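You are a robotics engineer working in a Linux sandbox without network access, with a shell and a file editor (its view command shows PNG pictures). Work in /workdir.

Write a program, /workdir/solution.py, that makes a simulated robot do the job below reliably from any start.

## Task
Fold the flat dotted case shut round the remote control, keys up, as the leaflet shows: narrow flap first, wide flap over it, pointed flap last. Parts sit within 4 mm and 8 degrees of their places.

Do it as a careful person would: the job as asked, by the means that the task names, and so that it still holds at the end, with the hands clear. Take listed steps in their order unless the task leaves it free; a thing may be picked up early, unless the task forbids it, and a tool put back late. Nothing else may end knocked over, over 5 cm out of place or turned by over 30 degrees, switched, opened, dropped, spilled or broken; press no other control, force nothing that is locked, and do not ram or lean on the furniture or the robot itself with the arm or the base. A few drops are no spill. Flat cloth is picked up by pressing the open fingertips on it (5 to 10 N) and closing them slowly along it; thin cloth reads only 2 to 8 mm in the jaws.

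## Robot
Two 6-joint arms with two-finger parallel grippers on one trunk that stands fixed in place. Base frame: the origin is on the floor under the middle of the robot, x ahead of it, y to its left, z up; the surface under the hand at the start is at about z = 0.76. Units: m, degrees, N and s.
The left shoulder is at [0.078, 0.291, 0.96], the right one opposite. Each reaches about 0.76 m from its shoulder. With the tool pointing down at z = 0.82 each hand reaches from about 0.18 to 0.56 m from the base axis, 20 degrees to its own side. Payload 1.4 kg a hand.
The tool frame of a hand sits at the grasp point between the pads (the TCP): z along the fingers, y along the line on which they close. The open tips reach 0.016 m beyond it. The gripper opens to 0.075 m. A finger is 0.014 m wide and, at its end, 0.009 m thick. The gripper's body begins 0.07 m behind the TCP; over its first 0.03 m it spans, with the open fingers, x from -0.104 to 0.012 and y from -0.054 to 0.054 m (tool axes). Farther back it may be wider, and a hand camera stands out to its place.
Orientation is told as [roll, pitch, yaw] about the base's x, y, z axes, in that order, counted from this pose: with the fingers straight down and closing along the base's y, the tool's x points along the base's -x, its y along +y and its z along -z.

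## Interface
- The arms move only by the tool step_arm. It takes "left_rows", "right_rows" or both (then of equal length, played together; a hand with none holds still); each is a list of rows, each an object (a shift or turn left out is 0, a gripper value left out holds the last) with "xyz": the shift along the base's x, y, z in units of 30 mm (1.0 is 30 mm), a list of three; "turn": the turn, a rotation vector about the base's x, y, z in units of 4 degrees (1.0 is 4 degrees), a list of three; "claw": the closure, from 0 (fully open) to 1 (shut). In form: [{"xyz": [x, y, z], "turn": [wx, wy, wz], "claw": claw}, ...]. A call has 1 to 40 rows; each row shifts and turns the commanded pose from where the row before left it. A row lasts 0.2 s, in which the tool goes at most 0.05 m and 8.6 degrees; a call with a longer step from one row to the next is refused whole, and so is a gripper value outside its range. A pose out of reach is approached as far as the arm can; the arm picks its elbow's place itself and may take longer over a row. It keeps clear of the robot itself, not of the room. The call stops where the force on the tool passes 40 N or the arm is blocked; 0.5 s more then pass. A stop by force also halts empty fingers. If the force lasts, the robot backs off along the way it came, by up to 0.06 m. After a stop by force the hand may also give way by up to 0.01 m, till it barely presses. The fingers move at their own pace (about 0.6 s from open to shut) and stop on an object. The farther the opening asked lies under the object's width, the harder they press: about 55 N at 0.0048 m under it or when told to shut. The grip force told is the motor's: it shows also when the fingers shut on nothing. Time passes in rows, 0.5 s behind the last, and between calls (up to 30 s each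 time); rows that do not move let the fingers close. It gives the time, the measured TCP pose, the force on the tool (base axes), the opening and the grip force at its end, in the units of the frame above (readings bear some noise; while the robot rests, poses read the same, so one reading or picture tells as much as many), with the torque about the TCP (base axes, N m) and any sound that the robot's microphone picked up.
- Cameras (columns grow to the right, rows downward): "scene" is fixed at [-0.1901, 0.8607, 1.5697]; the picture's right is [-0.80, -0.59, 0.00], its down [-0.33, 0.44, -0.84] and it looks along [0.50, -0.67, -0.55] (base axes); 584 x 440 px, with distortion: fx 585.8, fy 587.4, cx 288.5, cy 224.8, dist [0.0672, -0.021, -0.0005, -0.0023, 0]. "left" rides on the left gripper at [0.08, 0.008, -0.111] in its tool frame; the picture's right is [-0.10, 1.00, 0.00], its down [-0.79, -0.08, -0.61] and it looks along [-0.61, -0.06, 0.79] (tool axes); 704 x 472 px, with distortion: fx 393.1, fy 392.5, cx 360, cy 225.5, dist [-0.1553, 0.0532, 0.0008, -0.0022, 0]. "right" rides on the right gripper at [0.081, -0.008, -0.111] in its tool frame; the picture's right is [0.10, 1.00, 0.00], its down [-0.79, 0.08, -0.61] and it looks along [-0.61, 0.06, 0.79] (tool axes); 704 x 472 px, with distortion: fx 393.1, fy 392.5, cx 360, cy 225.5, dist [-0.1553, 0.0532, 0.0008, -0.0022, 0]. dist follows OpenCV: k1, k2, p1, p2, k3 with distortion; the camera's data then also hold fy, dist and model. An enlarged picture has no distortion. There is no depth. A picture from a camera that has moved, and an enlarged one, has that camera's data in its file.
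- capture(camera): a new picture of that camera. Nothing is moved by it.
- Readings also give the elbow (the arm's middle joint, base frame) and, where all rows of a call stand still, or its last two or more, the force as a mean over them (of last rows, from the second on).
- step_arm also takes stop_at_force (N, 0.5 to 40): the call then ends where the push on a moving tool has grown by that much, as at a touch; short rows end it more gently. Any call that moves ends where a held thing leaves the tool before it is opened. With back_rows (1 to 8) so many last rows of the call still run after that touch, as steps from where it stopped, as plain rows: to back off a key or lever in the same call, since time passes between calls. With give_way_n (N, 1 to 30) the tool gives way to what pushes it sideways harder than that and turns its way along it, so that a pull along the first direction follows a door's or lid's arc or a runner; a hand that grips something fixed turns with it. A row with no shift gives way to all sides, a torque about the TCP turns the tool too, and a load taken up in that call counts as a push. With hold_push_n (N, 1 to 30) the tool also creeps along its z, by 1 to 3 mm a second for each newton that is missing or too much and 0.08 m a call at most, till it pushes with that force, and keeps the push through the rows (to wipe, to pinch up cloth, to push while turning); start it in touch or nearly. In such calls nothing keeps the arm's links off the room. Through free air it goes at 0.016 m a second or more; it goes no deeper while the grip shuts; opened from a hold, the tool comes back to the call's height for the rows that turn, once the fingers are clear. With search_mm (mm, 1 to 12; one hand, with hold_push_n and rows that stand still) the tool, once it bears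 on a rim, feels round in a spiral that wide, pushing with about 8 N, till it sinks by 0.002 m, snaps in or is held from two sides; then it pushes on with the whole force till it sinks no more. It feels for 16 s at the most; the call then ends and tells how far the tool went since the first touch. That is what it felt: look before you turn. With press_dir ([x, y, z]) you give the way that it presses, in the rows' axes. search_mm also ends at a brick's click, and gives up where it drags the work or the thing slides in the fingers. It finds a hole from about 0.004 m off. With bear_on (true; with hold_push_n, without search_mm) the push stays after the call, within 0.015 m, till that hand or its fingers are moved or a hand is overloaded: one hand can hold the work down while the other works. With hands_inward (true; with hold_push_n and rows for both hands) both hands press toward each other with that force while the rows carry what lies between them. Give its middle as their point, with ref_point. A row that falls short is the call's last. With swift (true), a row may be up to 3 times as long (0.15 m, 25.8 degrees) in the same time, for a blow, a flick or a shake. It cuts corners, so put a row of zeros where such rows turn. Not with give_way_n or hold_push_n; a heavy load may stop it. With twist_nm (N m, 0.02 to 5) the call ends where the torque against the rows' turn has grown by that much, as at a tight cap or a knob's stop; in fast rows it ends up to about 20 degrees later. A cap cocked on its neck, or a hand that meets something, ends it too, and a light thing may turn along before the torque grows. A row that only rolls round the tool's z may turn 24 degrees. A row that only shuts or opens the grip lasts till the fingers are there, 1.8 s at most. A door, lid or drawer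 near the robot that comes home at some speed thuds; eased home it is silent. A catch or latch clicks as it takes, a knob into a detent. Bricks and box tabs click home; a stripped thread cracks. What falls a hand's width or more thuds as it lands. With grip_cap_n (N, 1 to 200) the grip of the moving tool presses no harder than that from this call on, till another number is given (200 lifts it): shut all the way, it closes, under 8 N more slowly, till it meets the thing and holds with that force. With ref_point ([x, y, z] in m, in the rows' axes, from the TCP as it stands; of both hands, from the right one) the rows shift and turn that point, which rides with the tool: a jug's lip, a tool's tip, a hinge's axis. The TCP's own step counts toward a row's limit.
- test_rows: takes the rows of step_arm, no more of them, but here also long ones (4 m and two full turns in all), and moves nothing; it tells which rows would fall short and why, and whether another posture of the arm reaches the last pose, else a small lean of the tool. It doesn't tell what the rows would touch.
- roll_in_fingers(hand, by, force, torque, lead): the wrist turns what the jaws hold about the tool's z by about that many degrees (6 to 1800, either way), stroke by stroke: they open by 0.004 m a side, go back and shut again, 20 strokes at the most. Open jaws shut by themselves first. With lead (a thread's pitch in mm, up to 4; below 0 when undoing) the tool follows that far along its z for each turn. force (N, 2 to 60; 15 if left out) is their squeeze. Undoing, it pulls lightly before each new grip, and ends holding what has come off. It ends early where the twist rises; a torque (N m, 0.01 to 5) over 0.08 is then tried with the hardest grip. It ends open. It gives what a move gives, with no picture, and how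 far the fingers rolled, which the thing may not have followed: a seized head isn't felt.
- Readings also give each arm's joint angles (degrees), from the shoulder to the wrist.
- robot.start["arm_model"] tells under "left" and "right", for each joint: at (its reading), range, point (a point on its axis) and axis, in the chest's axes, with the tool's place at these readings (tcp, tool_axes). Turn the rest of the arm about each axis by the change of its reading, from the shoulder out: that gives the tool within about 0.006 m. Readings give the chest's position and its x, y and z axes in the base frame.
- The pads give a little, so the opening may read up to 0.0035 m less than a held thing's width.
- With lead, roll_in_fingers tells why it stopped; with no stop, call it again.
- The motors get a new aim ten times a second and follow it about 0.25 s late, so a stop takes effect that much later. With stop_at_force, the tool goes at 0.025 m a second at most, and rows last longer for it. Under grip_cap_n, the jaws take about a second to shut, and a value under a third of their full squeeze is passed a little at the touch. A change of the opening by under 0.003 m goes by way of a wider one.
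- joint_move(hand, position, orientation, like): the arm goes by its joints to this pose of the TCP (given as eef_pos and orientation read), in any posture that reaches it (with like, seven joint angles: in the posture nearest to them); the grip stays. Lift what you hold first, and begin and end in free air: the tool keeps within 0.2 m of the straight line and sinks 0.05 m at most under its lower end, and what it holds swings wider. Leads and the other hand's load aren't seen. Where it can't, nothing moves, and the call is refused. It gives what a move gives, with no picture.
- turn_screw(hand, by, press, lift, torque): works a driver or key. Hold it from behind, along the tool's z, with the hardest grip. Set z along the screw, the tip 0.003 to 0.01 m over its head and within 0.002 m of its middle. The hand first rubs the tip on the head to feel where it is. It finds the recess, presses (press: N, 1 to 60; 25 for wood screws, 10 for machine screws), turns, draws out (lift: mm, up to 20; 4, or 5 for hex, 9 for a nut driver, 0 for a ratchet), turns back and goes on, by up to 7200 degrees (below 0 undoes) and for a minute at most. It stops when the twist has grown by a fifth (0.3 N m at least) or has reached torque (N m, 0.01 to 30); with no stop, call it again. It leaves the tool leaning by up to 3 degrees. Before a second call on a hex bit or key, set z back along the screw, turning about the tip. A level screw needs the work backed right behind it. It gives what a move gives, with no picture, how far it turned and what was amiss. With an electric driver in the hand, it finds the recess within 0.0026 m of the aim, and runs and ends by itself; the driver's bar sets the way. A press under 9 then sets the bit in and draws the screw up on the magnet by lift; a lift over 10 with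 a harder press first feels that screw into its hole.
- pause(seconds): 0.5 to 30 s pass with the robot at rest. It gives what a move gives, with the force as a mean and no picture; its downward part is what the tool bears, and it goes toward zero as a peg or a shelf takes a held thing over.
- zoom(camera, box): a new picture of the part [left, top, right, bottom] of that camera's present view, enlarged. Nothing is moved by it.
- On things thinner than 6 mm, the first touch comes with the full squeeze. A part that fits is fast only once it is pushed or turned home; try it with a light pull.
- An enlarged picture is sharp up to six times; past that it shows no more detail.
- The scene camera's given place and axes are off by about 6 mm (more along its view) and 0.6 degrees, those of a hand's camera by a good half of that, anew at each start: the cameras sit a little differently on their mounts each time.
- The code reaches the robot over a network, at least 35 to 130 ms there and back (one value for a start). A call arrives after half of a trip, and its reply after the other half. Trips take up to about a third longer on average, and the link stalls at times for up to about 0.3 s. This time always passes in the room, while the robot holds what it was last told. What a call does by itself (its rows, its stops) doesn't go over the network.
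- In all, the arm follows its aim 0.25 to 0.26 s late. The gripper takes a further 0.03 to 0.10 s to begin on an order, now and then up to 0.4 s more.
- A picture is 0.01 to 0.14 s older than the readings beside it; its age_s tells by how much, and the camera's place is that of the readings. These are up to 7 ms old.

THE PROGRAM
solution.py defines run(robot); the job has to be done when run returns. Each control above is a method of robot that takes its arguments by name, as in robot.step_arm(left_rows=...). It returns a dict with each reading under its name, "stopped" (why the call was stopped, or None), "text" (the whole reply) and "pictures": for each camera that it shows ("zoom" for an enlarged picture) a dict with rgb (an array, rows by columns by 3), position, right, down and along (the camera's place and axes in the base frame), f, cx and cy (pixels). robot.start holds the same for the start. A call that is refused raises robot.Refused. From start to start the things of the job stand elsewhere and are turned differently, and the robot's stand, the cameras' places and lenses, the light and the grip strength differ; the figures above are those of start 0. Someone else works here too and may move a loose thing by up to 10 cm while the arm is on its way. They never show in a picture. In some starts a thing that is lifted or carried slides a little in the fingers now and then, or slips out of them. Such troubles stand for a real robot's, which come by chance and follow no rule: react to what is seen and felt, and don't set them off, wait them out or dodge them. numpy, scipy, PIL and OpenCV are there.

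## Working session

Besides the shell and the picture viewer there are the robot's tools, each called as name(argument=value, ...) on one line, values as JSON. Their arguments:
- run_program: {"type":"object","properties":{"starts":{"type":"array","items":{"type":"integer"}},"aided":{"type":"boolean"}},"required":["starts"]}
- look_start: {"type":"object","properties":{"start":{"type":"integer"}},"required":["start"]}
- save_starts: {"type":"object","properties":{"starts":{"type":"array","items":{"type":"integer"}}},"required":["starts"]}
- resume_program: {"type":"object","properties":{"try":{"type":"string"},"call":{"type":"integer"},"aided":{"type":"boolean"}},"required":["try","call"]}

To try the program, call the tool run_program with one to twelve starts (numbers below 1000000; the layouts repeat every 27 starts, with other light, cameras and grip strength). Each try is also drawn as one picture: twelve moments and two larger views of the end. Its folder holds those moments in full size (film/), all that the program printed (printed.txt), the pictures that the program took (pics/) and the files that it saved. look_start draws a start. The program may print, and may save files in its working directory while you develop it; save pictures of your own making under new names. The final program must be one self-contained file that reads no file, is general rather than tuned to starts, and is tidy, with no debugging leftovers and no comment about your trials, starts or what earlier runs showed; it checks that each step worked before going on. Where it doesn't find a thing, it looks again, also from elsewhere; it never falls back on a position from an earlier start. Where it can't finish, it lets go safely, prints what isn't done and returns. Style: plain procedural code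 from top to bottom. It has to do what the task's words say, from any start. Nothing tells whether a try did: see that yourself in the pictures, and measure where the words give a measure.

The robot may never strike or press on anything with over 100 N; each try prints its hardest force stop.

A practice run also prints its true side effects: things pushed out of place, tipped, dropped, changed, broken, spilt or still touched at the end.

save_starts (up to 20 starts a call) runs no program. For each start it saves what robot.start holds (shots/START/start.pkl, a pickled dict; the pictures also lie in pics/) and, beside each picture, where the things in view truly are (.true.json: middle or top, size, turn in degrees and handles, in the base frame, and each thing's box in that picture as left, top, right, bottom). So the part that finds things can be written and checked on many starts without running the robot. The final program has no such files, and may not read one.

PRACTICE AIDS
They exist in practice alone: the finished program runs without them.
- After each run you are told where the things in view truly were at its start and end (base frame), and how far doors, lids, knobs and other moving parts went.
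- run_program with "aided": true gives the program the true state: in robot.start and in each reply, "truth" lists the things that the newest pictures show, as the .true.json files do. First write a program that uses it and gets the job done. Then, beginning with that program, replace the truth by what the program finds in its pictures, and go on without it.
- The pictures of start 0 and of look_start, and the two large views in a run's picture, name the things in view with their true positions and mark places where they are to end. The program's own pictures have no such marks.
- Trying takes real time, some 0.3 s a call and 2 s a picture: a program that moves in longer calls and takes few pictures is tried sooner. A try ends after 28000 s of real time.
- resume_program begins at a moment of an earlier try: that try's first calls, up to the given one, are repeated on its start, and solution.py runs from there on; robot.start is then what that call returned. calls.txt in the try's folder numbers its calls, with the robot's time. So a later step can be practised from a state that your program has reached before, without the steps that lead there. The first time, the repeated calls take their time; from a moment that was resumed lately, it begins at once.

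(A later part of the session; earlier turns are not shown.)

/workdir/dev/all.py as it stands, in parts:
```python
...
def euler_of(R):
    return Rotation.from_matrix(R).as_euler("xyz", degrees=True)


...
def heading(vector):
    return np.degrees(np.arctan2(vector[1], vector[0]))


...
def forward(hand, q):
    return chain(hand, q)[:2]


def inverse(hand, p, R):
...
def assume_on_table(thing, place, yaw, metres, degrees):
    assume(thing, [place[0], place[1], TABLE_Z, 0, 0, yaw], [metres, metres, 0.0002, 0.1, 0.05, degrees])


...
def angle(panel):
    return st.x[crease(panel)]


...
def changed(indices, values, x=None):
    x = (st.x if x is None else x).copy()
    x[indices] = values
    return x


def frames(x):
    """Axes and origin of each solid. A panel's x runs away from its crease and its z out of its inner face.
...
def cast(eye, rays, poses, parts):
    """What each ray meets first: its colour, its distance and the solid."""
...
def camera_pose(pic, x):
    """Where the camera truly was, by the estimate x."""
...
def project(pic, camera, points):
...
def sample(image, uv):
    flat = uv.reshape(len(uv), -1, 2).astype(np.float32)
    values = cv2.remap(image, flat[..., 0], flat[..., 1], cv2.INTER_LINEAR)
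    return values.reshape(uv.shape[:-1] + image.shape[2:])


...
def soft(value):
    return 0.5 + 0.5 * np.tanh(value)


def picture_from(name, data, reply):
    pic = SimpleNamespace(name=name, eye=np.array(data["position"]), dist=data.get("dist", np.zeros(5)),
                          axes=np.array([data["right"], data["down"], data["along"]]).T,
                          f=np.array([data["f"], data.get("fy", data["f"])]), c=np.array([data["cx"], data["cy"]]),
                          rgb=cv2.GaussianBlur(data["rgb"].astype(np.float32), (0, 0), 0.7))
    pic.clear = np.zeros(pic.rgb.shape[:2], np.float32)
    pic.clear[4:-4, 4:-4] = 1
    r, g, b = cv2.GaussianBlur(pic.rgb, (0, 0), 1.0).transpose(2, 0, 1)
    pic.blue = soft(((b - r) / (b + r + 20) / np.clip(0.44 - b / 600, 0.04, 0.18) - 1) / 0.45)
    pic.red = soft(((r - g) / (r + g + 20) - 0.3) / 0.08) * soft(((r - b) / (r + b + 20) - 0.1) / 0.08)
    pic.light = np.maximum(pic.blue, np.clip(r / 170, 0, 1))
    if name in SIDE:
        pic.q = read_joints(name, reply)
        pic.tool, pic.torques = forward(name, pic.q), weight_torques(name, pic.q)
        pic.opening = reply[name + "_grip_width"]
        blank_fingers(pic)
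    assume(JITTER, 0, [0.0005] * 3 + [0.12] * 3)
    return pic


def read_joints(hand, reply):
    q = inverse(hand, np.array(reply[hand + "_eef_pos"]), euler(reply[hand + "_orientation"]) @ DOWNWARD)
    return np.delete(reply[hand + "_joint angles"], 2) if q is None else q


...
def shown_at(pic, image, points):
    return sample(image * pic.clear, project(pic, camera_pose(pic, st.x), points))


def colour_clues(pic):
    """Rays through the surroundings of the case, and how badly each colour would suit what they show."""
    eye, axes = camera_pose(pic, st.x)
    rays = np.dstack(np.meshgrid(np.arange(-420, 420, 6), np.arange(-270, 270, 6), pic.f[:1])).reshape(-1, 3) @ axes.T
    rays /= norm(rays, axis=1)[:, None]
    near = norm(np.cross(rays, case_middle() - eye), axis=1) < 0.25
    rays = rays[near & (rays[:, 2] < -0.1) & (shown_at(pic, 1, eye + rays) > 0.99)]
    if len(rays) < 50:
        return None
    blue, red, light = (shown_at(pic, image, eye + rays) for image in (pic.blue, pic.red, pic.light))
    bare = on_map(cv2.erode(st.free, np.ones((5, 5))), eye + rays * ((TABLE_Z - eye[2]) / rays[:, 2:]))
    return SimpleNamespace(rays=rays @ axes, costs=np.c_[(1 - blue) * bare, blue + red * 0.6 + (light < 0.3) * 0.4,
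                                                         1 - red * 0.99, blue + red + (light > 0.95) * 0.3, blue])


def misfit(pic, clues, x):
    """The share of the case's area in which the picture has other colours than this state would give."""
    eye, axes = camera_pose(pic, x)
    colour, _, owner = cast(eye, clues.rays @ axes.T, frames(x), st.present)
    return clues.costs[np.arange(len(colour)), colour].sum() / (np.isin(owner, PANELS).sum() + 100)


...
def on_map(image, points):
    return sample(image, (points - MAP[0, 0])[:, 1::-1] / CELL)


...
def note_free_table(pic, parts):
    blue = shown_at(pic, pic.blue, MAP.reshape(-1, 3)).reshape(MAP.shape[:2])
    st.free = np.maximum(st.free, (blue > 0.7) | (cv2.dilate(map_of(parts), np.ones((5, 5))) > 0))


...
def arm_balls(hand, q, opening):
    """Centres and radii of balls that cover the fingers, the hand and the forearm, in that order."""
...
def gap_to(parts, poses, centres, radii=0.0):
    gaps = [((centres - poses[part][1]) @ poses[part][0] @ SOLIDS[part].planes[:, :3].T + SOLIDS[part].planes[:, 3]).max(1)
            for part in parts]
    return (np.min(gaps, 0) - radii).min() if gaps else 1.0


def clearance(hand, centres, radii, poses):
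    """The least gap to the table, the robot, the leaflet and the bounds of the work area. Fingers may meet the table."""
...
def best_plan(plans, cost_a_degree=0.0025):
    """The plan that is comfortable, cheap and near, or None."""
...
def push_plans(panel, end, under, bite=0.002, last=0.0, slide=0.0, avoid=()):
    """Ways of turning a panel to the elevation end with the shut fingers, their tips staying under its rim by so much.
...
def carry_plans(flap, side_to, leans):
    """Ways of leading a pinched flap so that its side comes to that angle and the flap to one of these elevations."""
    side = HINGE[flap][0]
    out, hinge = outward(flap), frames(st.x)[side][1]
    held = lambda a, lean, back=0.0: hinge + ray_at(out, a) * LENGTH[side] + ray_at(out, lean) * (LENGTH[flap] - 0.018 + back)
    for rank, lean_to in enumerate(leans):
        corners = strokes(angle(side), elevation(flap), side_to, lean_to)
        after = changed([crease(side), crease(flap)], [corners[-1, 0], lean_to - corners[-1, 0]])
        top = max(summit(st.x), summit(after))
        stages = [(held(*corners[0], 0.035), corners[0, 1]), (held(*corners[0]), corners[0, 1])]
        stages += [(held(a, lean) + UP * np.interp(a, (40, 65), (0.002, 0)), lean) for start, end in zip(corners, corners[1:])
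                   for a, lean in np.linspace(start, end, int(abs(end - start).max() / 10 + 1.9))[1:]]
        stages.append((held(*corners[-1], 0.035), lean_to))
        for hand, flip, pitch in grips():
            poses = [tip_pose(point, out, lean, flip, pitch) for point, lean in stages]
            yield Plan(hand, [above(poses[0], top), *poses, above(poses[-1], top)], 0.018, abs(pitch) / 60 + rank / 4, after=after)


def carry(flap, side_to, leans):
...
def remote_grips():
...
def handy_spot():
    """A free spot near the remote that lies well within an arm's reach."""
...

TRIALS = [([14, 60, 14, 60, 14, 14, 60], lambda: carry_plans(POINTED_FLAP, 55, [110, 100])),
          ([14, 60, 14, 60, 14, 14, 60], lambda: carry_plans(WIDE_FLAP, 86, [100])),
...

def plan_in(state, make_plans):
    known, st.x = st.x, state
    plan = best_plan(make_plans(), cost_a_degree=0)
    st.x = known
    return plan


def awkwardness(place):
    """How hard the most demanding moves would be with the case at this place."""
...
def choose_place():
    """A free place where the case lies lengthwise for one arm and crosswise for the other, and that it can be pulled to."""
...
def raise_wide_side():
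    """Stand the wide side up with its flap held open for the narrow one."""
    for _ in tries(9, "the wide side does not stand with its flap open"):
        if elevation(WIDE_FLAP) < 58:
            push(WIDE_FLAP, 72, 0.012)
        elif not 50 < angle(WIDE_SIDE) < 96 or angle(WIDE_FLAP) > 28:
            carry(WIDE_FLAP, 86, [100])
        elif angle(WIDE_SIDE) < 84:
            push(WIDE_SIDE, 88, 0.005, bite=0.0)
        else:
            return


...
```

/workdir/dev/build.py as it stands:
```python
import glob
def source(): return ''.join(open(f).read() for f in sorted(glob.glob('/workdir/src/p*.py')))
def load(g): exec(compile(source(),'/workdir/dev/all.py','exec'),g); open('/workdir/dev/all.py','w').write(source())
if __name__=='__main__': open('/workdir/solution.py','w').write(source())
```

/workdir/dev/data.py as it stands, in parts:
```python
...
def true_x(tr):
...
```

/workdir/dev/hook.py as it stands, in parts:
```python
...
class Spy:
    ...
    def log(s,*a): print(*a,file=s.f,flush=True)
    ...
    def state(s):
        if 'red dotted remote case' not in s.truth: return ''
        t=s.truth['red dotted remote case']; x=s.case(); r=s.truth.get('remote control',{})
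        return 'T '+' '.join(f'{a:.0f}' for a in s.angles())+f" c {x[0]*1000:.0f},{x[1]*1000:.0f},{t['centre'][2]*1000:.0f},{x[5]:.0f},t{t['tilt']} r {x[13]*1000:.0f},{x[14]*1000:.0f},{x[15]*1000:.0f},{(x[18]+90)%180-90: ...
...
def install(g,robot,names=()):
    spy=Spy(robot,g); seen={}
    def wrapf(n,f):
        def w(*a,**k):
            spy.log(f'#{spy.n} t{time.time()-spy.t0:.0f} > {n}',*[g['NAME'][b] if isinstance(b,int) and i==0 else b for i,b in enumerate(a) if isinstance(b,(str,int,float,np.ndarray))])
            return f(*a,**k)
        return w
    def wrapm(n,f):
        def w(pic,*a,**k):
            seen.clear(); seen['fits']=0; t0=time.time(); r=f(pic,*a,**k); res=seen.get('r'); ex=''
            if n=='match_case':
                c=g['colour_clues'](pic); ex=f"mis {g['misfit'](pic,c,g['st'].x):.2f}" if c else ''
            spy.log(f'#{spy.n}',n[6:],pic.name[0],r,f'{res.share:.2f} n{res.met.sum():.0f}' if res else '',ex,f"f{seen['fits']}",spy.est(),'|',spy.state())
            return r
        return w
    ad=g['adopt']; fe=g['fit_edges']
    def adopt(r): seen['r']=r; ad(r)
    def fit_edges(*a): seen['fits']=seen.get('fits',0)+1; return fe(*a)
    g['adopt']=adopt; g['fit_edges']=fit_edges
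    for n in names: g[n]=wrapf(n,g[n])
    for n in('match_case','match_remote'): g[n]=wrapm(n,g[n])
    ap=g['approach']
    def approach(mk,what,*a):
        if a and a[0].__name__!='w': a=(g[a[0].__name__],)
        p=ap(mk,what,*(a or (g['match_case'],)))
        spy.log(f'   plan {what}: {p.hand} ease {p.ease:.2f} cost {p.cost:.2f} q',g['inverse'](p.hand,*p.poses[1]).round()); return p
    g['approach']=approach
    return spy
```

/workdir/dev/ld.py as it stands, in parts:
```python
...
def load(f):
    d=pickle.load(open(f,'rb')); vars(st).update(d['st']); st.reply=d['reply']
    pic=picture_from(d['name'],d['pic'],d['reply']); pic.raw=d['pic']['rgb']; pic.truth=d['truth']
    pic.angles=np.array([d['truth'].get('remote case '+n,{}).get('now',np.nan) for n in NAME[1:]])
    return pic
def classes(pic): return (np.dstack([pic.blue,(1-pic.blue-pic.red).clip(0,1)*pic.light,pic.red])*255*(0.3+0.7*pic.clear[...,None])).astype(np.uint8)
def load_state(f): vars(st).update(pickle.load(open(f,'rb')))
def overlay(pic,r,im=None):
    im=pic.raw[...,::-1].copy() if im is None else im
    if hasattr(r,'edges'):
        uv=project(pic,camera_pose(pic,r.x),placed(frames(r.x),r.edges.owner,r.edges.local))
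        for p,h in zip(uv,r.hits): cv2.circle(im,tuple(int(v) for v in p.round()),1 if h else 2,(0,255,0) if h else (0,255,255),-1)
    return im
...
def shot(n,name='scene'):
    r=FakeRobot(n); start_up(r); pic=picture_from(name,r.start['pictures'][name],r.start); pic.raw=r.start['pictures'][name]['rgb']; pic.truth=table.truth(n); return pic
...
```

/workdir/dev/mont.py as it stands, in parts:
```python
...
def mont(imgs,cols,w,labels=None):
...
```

```bash
cd /workdir; dev/C 027_start1 '> push' | cut -c1-200; dev/C 027_start0 '> push' | cut -c1-200
```

```text
/workdir/runs/027_start1
#57 t188 > push narrow flap 74 0.012
  #58 r 16 T 12 14 7 14 14 11 14 c 468,76,-136 r 1,1,4,0 F [ 1. -0.  0.] w 74.8
#60 case l True 0.89 n126 mis 0.02 f1 E 12 13 8 12 14 10 14 c 463,73,224 r -1.0,1.6,3.2,0.1
   plan fold the narrow flap: left ease 1.00 cost 0.06 q [ 14.  26. 125.  12.  79.  59.]
  #62 l 16 T 13 68 7 14 14 11 14 c 468,76,-136 r 1,1,4,0 F [-1. -0.  0.] w 0.0
  #63 l 9 T 13 69 7 14 14 11 14 c 468,76,-136 r 1,1,4,0 F [ 0.  1. -0.] w 0.0
#65 case l True 0.98 n168 mis 0.08 f1 E 11 71 7 12 13 10 14 c 462,72,224 r -0.5,2.1,3.2,0.0
#65 t206 > carry narrow flap 55
#68 case r True 0.99 n100 mis 0.04 f1 E 11 70 7 13 13 10 14 c 462,73,224 r -0.5,2.1,3.2,0.0
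   plan lead the narrow flap: right ease 1.00 cost 0.40 q [ 52.  56.  54.  47. 101.   5.]
  #73 r 5 T 10 71 6 13 14 10 14 c 466,78,-136 r 1,2,4,1 F [ 0. -1.  2.] w 2.7
  #74 r 28 T 46 60 4 13 14 10 14 c 469,76,763,-136,t3 r 1,3,5,1,t3 F [-1. -1. -0.] w 2.7
  #75 r 2 T 45 60 3 13 14 10 14 c 469,76,-136 r 1,1,4,1 F [-2. -1.  1.] w 14.0
#78 case r True 0.70 n137 mis 0.08 f4 E 47 58 4 13 13 10 14 c 463,74,224 r -0.2,2.1,3.2,0.1
#78 t239 > push wide flap 72 0.012
Traceback (most recent call last):
  File "solution.py", line 7, in run
    real_run(spy)
  File "/workdir/dev/all.py", line 1543, in run
    fold()
  File "/workdir/dev/all.py", line 1523, in fold
    raise_wide_side()
  File "/workdir/dev/all.py", line 1497, in raise_wide_side
    push(WIDE_FLAP, 72, 0.012)
  File "/workdir/dev/all.py", line 1103, in push
    plan = approach(lambda: push_plans(panel, *where, **how), "fold the " + NAME[panel])
  File "/workdir/dev/all.py", line 1029, in approach
    raise Trouble("no hand can reach to " + what)
<run_path>.Trouble: no hand can reach to fold the wide flap


/workdir/runs/027_start0
#86 t337 > push narrow flap 74 0.012
  #87 r 24 T 0 13 3 14 14 13 14 c 394,-12,138 r -2,1,4,0 F [-0.  1.  0.] w 75.2
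#89 case l True 0.86 n118 mis 0.07 f1 E 1 12 3 13 13 13 14 c 407,-11,138 r -2.3,1.9,3.3,-0.0
   plan fold the narrow flap: left ease 1.00 cost 0.63 q [ 23.  43.  97.  14.  72. -12.]
  #94 l 19 T -0 64 0 13 14 12 14 c 390,-17,138 r -3,2,4,-1 F [ 2. -0.  2.] w 0.0
  #95 l 9 T 0 64 0 13 14 12 14 c 390,-17,138 r -3,2,4,-1 F [ 1. -0.  0.] w 0.0
#97 case l True 0.80 n161 mis 0.09 f4 E -0 64 0 13 13 13 14 c 403,-16,137 r -3.0,1.8,3.3,-0.3
#97 t365 > carry narrow flap 55
#99 case l True 0.95 n110 mis 0.12 f4 E -1 65 0 13 13 12 14 c 403,-16,137 r -3.0,1.8,3.3,-0.3
   plan lead the narrow flap: left ease 1.00 cost 0.40 q [ 22.  44.  81.  38.  59. -10.]
  #102 l 5 T -0 64 -0 13 14 12 14 c 390,-17,138 r -3,2,4,-1 F [0. 1. 1.] w 2.7
  #103 l 33 T 47 63 2 11 14 11 14 c 389,-17,138 r -3,2,4,0 F [-0.  2.  0.] w 2.7
  #104 l 2 T 46 63 1 11 14 11 14 c 389,-17,138 r -3,2,4,0 F [-1.  0.  0.] w 13.5
#107 case l True 0.76 n146 mis 0.11 f4 E 48 60 2 14 13 13 14 c 403,-15,138 r -3.1,1.7,3.3,-0.1
#107 t404 > push wide flap 72 0.012
#110 case r True 0.72 n133 mis 0.08 f4 E 43 66 1 15 13 11 13 c 403,-15,138 r -2.9,1.1,3.5,-0.2
   plan fold the wide flap: right ease 1.00 cost 0.06 q [ 43.  17. 144.  -0.  89. -94.]
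  #115 r 22 T 46 63 0 67 14 10 14 c 394,-11,138 r -2,1,4,0 F [-1. -1. -0.] w 0.0
  #116 r 10 T 46 63 -0 67 14 10 14 c 394,-11,138 r -2,1,4,0 F [ 0. -0. -0.] w 0.0
#118 case r True 0.85 n200 mis 0.10 f4 E 44 65 -1 68 13 10 14 c 407,-10,138 r -2.3,0.4,3.5,-0.3
#118 t442 > carry wide flap 86
#121 case l True 0.83 n105 mis 0.17 f4 E 44 65 -0 68 13 10 14 c 407,-10,138 r -2.3,0.3,3.5,-0.3
   plan lead the wide flap: left ease 1.00 cost 0.40 q [ 62.  42.  81.  39. 118.  10.]
  #126 l 5 T 46 63 -0 66 14 10 14 c 394,-11,138 r -3,2,4,0 F [0. 0. 1.] w 2.4
  #127 l 40 T 46 63 49 36 14 10 13 c 393,-11,138 r -3,1,4,0 F [ 1. -1. -1.] w 2.4
  #128 l 17 T 46 63 68 31 14 10 13 c 398,-6,138 r -2,1,4,0 F [-0.  1.  0.] w 2.4
#132 case l True 0.78 n147 mis 0.20 f4 E 42 67 70 29 13 10 14 c 410,-6,138 r -2.2,1.0,3.5,-0.1
#132 t491 > carry wide flap 86
#134 case l True 0.80 n86 mis 0.31 f4 E 43 66 70 30 12 10 14 c 410,-5,138 r -2.3,1.1,3.5,-0.1
   plan lead the wide flap: left ease 1.00 cost 0.20 q [40. 44. 67. 57. 80.  0.]
  #139 l 5 T 46 63 70 30 14 10 13 c 398,-5,138 r -3,2,4,0 F [-1.  0.  1.] w 2.5
  #140 l 16 T 46 63 71 28 14 10 13 c 401,-3,138 r -2,1,4,-1 F [-2.  2. -0.] w 2.5
  #141 l 2 T 46 63 71 28 14 9 13 c 401,-3,138 r -2,1,4,-1 F [-1. -0.  0.] w 14.6
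#144 case l True 0.83 n164 mis 0.16 f4 E 44 65 71 29 13 9 14 c 414,-2,137 r -2.5,0.6,3.6,-0.2
#144 t528 > carry wide flap 86
#146 case l False  mis 0.38 f4 E 44 65 71 29 13 9 14 c 414,-2,137 r -2.5,0.6,3.6,-0.2
#148 case l True 0.88 n171 mis 0.16 f4 E 45 64 71 29 13 9 14 c 414,-2,137 r -2.6,0.6,3.6,-0.2
#150 case l True 0.68 n74 mis 0.30 f4 E 44 65 71 29 13 9 14 c 414,-2,137 r -2.6,0.7,3.6,-0.3
   plan lead the wide flap: left ease 1.00 cost 0.20 q [40. 44. 67. 57. 80. -1.]
  #155 l 5 T 46 63 72 27 14 9 13 c 401,-3,138 r -2,1,4,0 F [ 1. -0.  1.] w 2.9
  #156 l 16 T 46 63 76 23 14 9 13 c 403,1,138 r -3,2,5,-1 F [ 0. -0.  0.] w 2.9
  #157 l 2 T 46 63 75 23 14 9 13 c 403,1,138 r -3,2,4,-1 F [ 1.  0. -0.] w 13.5
#160 case l True 0.85 n170 mis 0.17 f4 E 45 64 75 24 14 9 14 c 416,1,137 r -2.7,0.5,3.6,-0.3
#160 t590 > push wide side 88 0.005
#163 case r True 0.82 n108 mis 0.24 f4 E 45 64 75 24 14 9 14 c 416,1,137 r -2.7,0.5,3.6,-0.2
   plan fold the wide side: right ease 1.00 cost 0.06 q [ 45.  28. 119.  13.  89. -92.]
  #166 r 6 T 46 63 95 23 14 9 13 c 403,1,138 r -2,1,4,-1 F [-2. -0.  1.] w 0.0
#169 case r True 0.88 n123 mis 0.12 f4 E 45 64 96 24 14 8 13 c 416,-0,137 r -2.3,0.5,3.6,-0.2
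#169 t628 > push narrow side 88.0 0.005
#172 case l False  mis 0.45 f4 E 45 64 96 24 14 8 13 c 416,-0,137 r -2.3,0.5,3.6,-0.2
#174 case l True 0.83 n135 mis 0.13 f4 E 45 64 96 23 14 8 13 c 416,0,137 r -2.5,0.4,3.7,-0.3
#176 case l False  mis 0.41 f4 E 45 64 96 23 14 8 13 c 416,0,137 r -2.5,0.4,3.7,-0.3
#178 case l True 0.85 n136 mis 0.14 f4 E 45 64 96 23 14 9 13 c 416,0,137 r -2.6,0.4,3.7,-0.3
#180 case l False  mis 0.45 f4 E 45 64 96 23 14 9 13 c 416,0,137 r -2.6,0.4,3.7,-0.3
#184 case l True 0.80 n111 mis 0.34 f4 E 44 65 97 22 14 8 14 c 416,-0,137 r -2.6,0.3,3.6,-0.2
#188 case l False  mis 0.40 f4 E 44 65 97 22 14 8 14 c 416,-0,137 r -2.6,0.3,3.6,-0.2
#190 case l True 0.80 n131 mis 0.13 f4 E 44 65 97 22 14 8 13 c 416,0,137 r -2.6,0.3,3.7,-0.2
#192 case l False  mis 0.39 f4 E 44 65 97 22 14 8 13 c 416,0,137 r -2.6,0.3,3.7,-0.2
#196 case l False  mis 0.37 f4 E 44 65 97 22 14 8 13 c 416,0,137 r -2.6,0.3,3.7,-0.2
#198 case l True 0.79 n115 mis 0.17 f4 E 44 65 97 22 14 8 14 c 416,0,137 r -2.6,0.4,3.7,-0.3
Traceback (most recent call last):
  File "solution.py", line 7, in run
    real_run(spy)
  File "/workdir/dev/all.py", line 1543, in run
    fold()
  File "/workdir/dev/all.py", line 1524, in fold
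    stand(NARROW_SIDE, 88, 84)
  File "/workdir/dev/all.py", line 1510, in stand
    push(panel, aim + 1.5 * attempt, 0.005, bite=0.002 * (angle(panel) < 40))
  File "/workdir/dev/all.py", line 1103, in push
    plan = approach(lambda: push_plans(panel, *where, **how), "fold the " + NAME[panel])
  File "/workdir/dev/all.py", line 1040, in approach
    raise Trouble("the plan to %s keeps changing" % what)
<run_path>.Trouble: the plan to fold the narrow side keeps changing
```

```bash
cd /workdir; cat > /tmp/t.py <<'EOF'
exec(open('/workdir/dev/ld.py').read())
ims=[]
for n in (172,146,134):
    pic=load(f'/workdir/runs/027_start0/p{n}.pkl')
    r=fit(pic,PANELS+[REMOTE_BODY],st.x); print(r.share)
    ims+= [overlay(pic,r),classes(pic)]
cv2.imwrite('/tmp/a.png',mont(ims,2,600))
EOF
python3 /tmp/t.py
```

```text
0.9111111111111111
0.7009345794392523
0.7592592592592593
```

View /tmp/a.png

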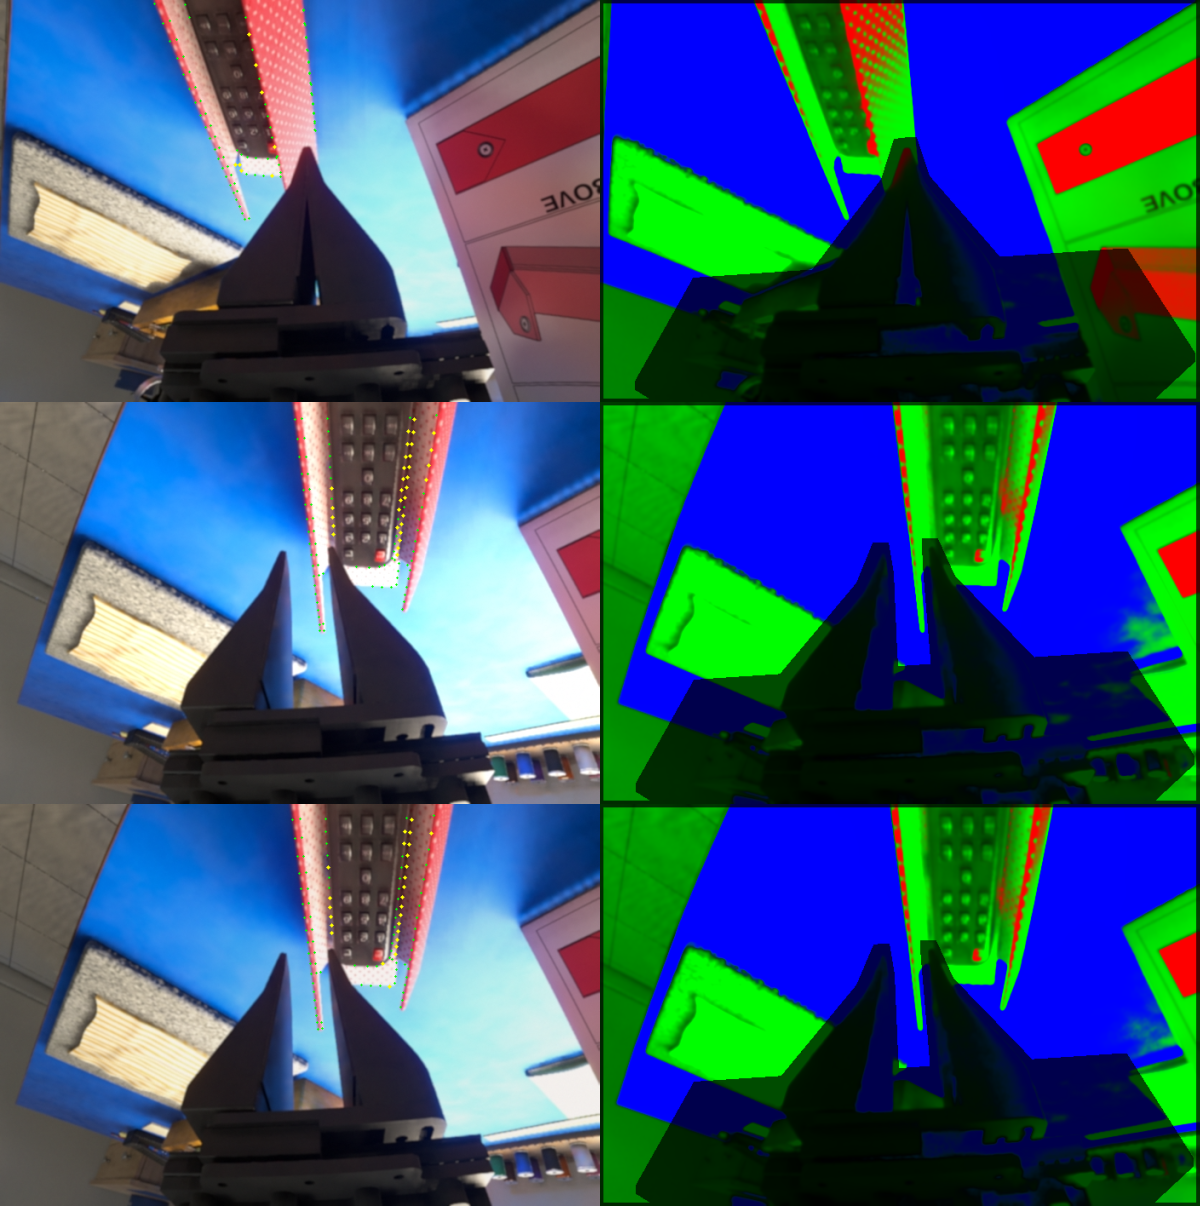

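```bash
cd /workdir; cat > /tmp/t.py <<'EOF'
exec(open('/workdir/dev/ld.py').read())
for f in sorted(glob.glob('/workdir/runs/027_start*/p*.pkl'))[::2]:
    pic=load(f)
    if pic.name=='scene' or not st.remote_in: continue
    r=fit(pic,PANELS+[REMOTE_BODY],st.x); c=colour_clues(pic)
    eye,axes=camera_pose(pic,r.x); rays=c.rays@axes.T
    col,_,own=cast(eye,rays,frames(r.x),st.present)
    rgb=sample(pic.rgb,project(pic,(eye,axes),eye+rays)); rg=(rgb[:,0]-rgb[:,1])/(rgb[:,0]+rgb[:,1]+20)
    n=np.isin(own,PANELS).sum()+100
    print(f[-13:-4],f'{r.share:.2f}',' '.join(f'{c.costs[col==k,k].sum()/n:.2f}' for k in range(5)),'|',*[(np.percentile(rg[col==k],[15,50,85])*100).round().astype(int) if (col==k).any() else '-' for k in (1,2,3)],'blue in',*[f'{c.costs[col==k,4].mean():.2f}' if (col==k).any() else '-' for k in (1,2,3)])
EOF
python3 /tmp/t.py
```

```text
art0/p089 0.88 0.00 0.02 0.01 0.01 0.01 | [ 1  4 11] [ 5 12 31] [ 4  7 11] blue in 0.02 0.30 0.00
art0/p099 0.94 0.01 0.03 0.02 0.02 0.04 | [ 1  3 14] [22 30 37] [ 4  6 10] blue in 0.03 0.00 0.01
art0/p110 0.70 0.03 0.03 0.02 0.00 0.00 | [ 6 14 21] [ 9 31 48] [ 5  8 13] blue in 0.00 0.02 0.00
art0/p121 0.83 0.02 0.05 0.05 0.04 0.01 | [ 3 13 20] [17 33 44] [ 2  4 11] blue in 0.04 0.02 0.01
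art0/p134 0.76 0.08 0.03 0.16 0.02 0.03 | [ 5 15 25] [16 29 43] [ 8 11 14] blue in 0.01 0.01 0.00
art0/p146 0.70 0.12 0.04 0.18 0.02 0.02 | [ 1 16 26] [13 27 42] [ 8 11 15] blue in 0.01 0.01 0.00
art0/p150 0.61 0.05 0.04 0.16 0.02 0.02 | [ 4 16 25] [16 30 43] [ 8 11 15] blue in 0.02 0.00 0.00
art0/p163 0.81 0.02 0.08 0.10 0.02 0.01 | [20 27 32] [35 44 50] [14 18 23] blue in 0.00 0.01 0.00
art0/p172 0.91 0.02 0.01 0.34 0.05 0.00 | [ 2 12 14] [17 28 39] [12 15 21] blue in 0.02 0.00 0.00
art0/p176 0.86 0.02 0.01 0.33 0.05 0.00 | [ 2 12 14] [17 30 40] [12 15 21] blue in 0.04 0.00 0.00
art0/p180 0.88 0.01 0.01 0.34 0.05 0.01 | [ 1 12 14] [16 28 39] [12 15 21] blue in 0.04 0.00 0.00
art0/p188 0.97 0.02 0.01 0.32 0.04 0.00 | [ 3 12 14] [17 29 40] [12 15 21] blue in 0.02 0.00 0.00
art0/p192 0.96 0.02 0.01 0.33 0.04 0.00 | [ 3 12 14] [17 29 40] [13 15 20] blue in 0.02 0.00 0.00
art0/p198 0.77 0.02 0.03 0.10 0.01 0.00 | [12 16 24] [27 44 49] [ 9 13 21] blue in 0.01 0.01 0.00
art1/p060 0.89 0.00 0.01 0.00 0.00 0.01 | [ 8 10 15] [32 40 46] [1 3 6] blue in 0.00 0.00 0.00
art1/p068 1.00 0.01 0.02 0.01 0.01 0.00 | [12 14 19] [36 46 54] [5 6 9] blue in 0.00 0.00 0.00
```

```bash
cd /workdir; cat > /tmp/t.py <<'EOF'
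exec(open('/workdir/dev/ld.py').read())
load_state('/workdir/runs/027_start1/state.pkl')
print(st.x[LEAFLET].round(3).tolist())
def why(plan,solids):
    path=[inverse(plan.hand,*p) for p in plan.poses]
    if any(q is None for q in path): return 'ik',-9
    read=np.array(path)-st.x[OFFSET[plan.hand]]
    m=np.minimum(read-JOINT_LOW,JOINT_HIGH-read); out={'j%d'%m.min(0).argmin():(m.min()-6)/15}
    B=[arm_balls(plan.hand,q,plan.opening) for q in path]
    out['leaf']=min(gap_to([LEAFLET_BODY],solids,*b)-0.005 for b in B)/0.02
    out['clear']=min(clearance(plan.hand,*b,solids) for b in B)/0.02+1e-6
    out['avoid']=min((gap_to(plan.avoid,solids,*b)-0.002)/0.008 for b in B)
    k=min(out,key=out.get); return k,round(out[k],2)
s=frames(st.x)
R=sorted([(why(p,s)[::-1],p.hand,euler_of(p.poses[0][1]@DOWNWARD).round()) for p in push_plans(WIDE_FLAP,72,0.012)],key=lambda e:-e[0][0])
for r in R[:8]: print(r)
from collections import Counter; print(Counter(r[0][1] for r in R))
EOF
python3 /tmp/t.py
```

```text
[0.637, 0.058, 0.76, 0.03, -0.003, 134.104]
((np.float64(-0.34), 'leaf'), 'right', array([ -0., -30.,  44.]))
((np.float64(-0.5), 'leaf'), 'right', array([ 12., -29.,  38.]))
((np.float64(-0.51), 'leaf'), 'right', array([ 15.,   0., -46.]))
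((np.float64(-0.71), 'leaf'), 'right', array([ 23., -28.,  33.]))
((np.float64(-0.86), 'leaf'), 'right', array([ 30.,  -0., -46.]))
((np.float64(-1.93), 'leaf'), 'right', array([ 30.,  10., -46.]))
((np.float64(-2.2), 'leaf'), 'right', array([ 34., -26.,  28.]))
((np.float64(-2.49), 'leaf'), 'right', array([ 30.,  30., -46.]))
Counter({'ik': 89, 'leaf': 9, 'j5': 6})
```

View /workdir/runs/027_start1/film.png

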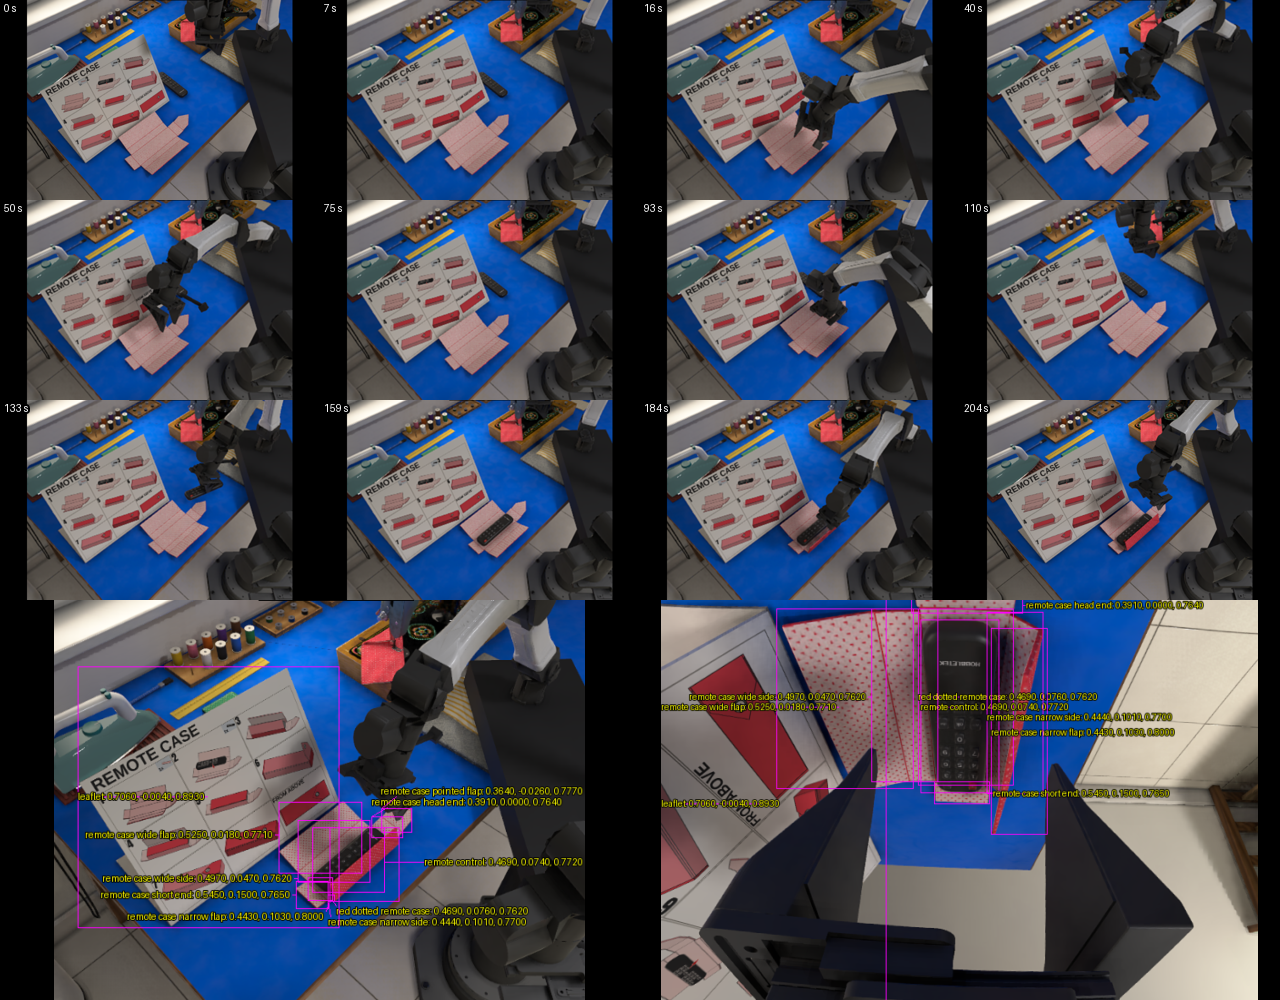

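```bash
cd /workdir; cat > dev/ed.py <<'EOF'
import glob
def sub(a,b,f=None):
    fs=[f] if f else [g for g in sorted(glob.glob('/workdir/src/p*.py')) if a in open(g).read()]
    assert len(fs)==1,(fs,a)
    s=open(fs[0]).read(); assert s.count(a)==1,(s.count(a),a); open(fs[0],'w').write(s.replace(a,b))
def redo(start,end,new):
    """replace from start up to (not including) end"""
    fs=[g for g in sorted(glob.glob('/workdir/src/p*.py')) if start in open(g).read()]; assert len(fs)==1,(fs,start)
    s=open(fs[0]).read(); assert s.count(start)==1,start; a=s.index(start); b=s.index(end,a+len(start)) if end else len(s); open(fs[0],'w').write(s[:a]+new+s[b:])
EOF
python3 - <<'EOF'
import sys; sys.path.insert(0,'/workdir/dev'); from ed import *
sub('''    pic.red = soft(((r - g) / (r + g + 20) - 0.3) / 0.08) * soft(((r - b) / (r + b + 20) - 0.1) / 0.08)
''','''    pic.redness = (r - g) / (r + g + 20)
    pic.red = soft((pic.redness - 0.3) / 0.08) * soft(((r - b) / (r + b + 20) - 0.1) / 0.08)
''')
redo('''    blue, red, light = (shown_at''','''def misfit''','''    blue, light = (shown_at(pic, image, eye + rays) for image in (pic.blue, pic.light))
    redness = shown_at(pic, cv2.blur(pic.redness, (5, 5)), eye + rays)
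    red, pale = soft((redness - 0.33) / 0.05), soft((0.18 - redness) / 0.05)
    bare = on_map(cv2.erode(st.free, np.ones((5, 5))), eye + rays * ((TABLE_Z - eye[2]) / rays[:, 2:]))
    costs = [(1 - blue) * bare, blue + 0.6 * red + 0.4 * (light < 0.3), np.maximum(blue, 0.7 * pale),
             blue + red + 0.3 * (light > 0.95), blue]
    return SimpleNamespace(rays=rays @ axes, costs=np.array(costs).T)


''')
sub('np.interp(a, (40, 65), (0.002, 0))','np.interp(a, (40, 70), (0.002, -0.002))')
sub('''        elif not 50 < angle(WIDE_SIDE) < 96 or angle(WIDE_FLAP) > 28:
            carry(WIDE_FLAP, 86, [100])''','''        elif not 50 < angle(WIDE_SIDE) < 98 or angle(WIDE_FLAP) > 30:
            carry(WIDE_FLAP, 80, [92])''')
redo('TRIALS = [','def plan_in','''FLAT, BENT = [8, 14, 8, 14, 14, 10, 14], [10, 62, 10, 62, 14, 10, 62]
TRIALS = [(BENT, lambda: carry_plans(POINTED_FLAP, 55, [110, 100])),
          (FLAT, lambda: push_plans(WIDE_FLAP, 72, 0.012)),
          (FLAT, lambda: push_plans(NARROW_FLAP, 74, 0.012)),
          (FLAT, lambda: push_plans(POINTED_FLAP, 74, 0.012)),
          (FLAT, lambda: push_plans(SHORT_END, 94, 0.005)),
          (BENT, lambda: carry_plans(WIDE_FLAP, 80, [92])),
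          (BENT, lambda: carry_plans(NARROW_FLAP, 55, [110, 100])),
          ([90, 90, 90, 20, 14, 14, 14], lambda: carry_plans(WIDE_FLAP, 90, [148, 136, 124]))]


''')
s=open('dev/hook.py').read()
s=s.replace("    ap=g['approach']","""    gl=g['glide']
    def glide(hand,poses,*a,**k):
        r=gl(hand,poses,*a,**k)
        if k.get('free') is False and spy.verbose: spy.log('     miss(case axes)',(g['tool_now'](hand)[0]-poses[-1][0])@g['euler'](g['st'].x[3:6])*1000)
        return r
    g['glide']=glide
    ap=g['approach']""")
open('dev/hook.py','w').write(s)
EOF
cat > dev/places.py <<'EOF'
exec(open('/workdir/dev/ld.py').read())
import time
found=pickle.load(open('/workdir/dev/found.pkl','rb'))
def setup(n):
    pic=shot(n); st.x=found[n].copy(); st.present=PANELS+[LEAFLET_BODY]
    t=pic.truth; tx=data.true_x(t); off=st.x[:2]-tx[:2]
    st.P*=1e-4
    note_free_table(pic,PANELS)
    r=t.get('remote control')
    if r: assume_on_table(REMOTE,np.array(r['centre'][:2])+off,r['yaw']-90,0.001,1); st.present.append(REMOTE_BODY)
    for h in SIDE: st.reply[h+'_eef_pos']=forward(h,PARKED[h])[0]; st.reply[h+'_orientation']=[0,0,0]
    return pic
if __name__=='__main__':
  for n in map(int,sys.argv[1:]):
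    pic=setup(n)
    x,y=MAP[...,0],MAP[...,1]
    st.free=np.maximum(st.free,((x>0.24)&(x<0.6)&(y>-0.22)&(y<0.3))).astype(np.float32)
    if REMOTE_BODY in st.present and not best_plan(remote_grips()): g=handy_spot(); assume_on_table(REMOTE,g,heading(g-[0.06,-0.3,0]),0.001,1)
    t0=time.time()
    try:
        p=choose_place(); dt=time.time()-t0; s=changed(CASE[PLANAR],p)
        W=[plan_in(changed(CREASES,c,s),m) for c,m in TRIALS]
        print(n,(st.x[CASE[PLANAR]]*[1000,1000,1]).round(),'->',(p*[1000,1000,1]).round(),f'awk {awkwardness(p):.2f} {dt:.0f}s',' '.join(f'{w.hand[0]}{w.ease:.1f}' for w in W),flush=True)
    except Trouble as e: print(n,e,time.time()-t0,flush=True)
EOF
python3 /tmp/t.py >/dev/null; (python3 dev/places.py 0 1 2 3 4 5 6 7 8 9 10 11 12 13 > /tmp/o1 2>&1 & python3 dev/places.py 14 15 16 17 18 19 20 21 22 23 24 25 26 > /tmp/o2 2>&1; wait); cat /tmp/o1 /tmp/o2
```

```text
Still running in the background as job /tmp/bash_jobs.1000/1cd2fcd9bd30 (pid 4509).
```

```bash
cat /tmp/o1 /tmp/o2
```

```text
0 [413.  76.  91.] -> [379.  69. -36.] awk 0.53 15s r1.0 l1.0 r1.0 r1.0 l0.9 l1.0 l1.0 r1.0
1 [550. 144. 221.] -> [410.  90. 217.] awk 0.40 26s l1.0 r1.0 l1.0 r1.0 l1.0 r1.0 r1.0 l1.0
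2 [530. 169. 247.] -> [342.  41. -56.] awk 0.50 94s r1.0 l1.0 r1.0 r1.0 l1.0 l1.0 l0.9 l1.0
3 [535.  77. 214.] -> [412.  73. 147.] awk 0.63 246s l0.7 r1.0 l1.0 l0.9 r1.0 l1.0 l1.0 l1.0
4 [314.  78. 245.] -> [361.  97. -48.] awk 0.40 4s r1.0 l1.0 l1.0 r1.0 l1.0 l1.0 l1.0 r1.0
5 [415. 110. 292.] -> [386.  77. -48.] awk 0.43 5s r1.0 l1.0 l1.0 r0.9 l1.0 l1.0 l1.0 r1.0
6 [455.  -6.  40.] -> [411.  69. 216.] awk 0.42 148s l0.8 r1.0 l1.0 r1.0 l1.0 r0.8 r1.0 l1.0
14 [422. 158.  99.] -> [366. 139.  55.] awk 0.63 107s l1.0 l0.9 r1.0 l1.0 l1.0 l0.9 r1.0 r1.0
15 [512. 114. 238.] -> [362. -42. -49.] awk 0.53 242s r1.0 l1.0 r1.0 r1.0 l1.0 l1.0 l1.0 r1.0
16 [380.  49. 350.] -> [361.  97. -48.] awk 0.40 10s r1.0 l1.0 l1.0 r1.0 l1.0 l1.0 l1.0 r1.0
17 [385.  51. 223.] -> [379.  69. -36.] awk 0.53 12s r1.0 l1.0 r1.0 r1.0 l0.9 l1.0 l1.0 r1.0
18 [452.  76. 290.] -> [403.  98. 229.] awk 0.47 37s l0.7 r1.0 l1.0 r1.0 l1.0 r1.0 r1.0 l1.0
19 [456.  31. 199.] -> [411.  69. 216.] awk 0.42 32s l0.8 r1.0 l1.0 r1.0 l1.0 r0.8 r1.0 l1.0
```

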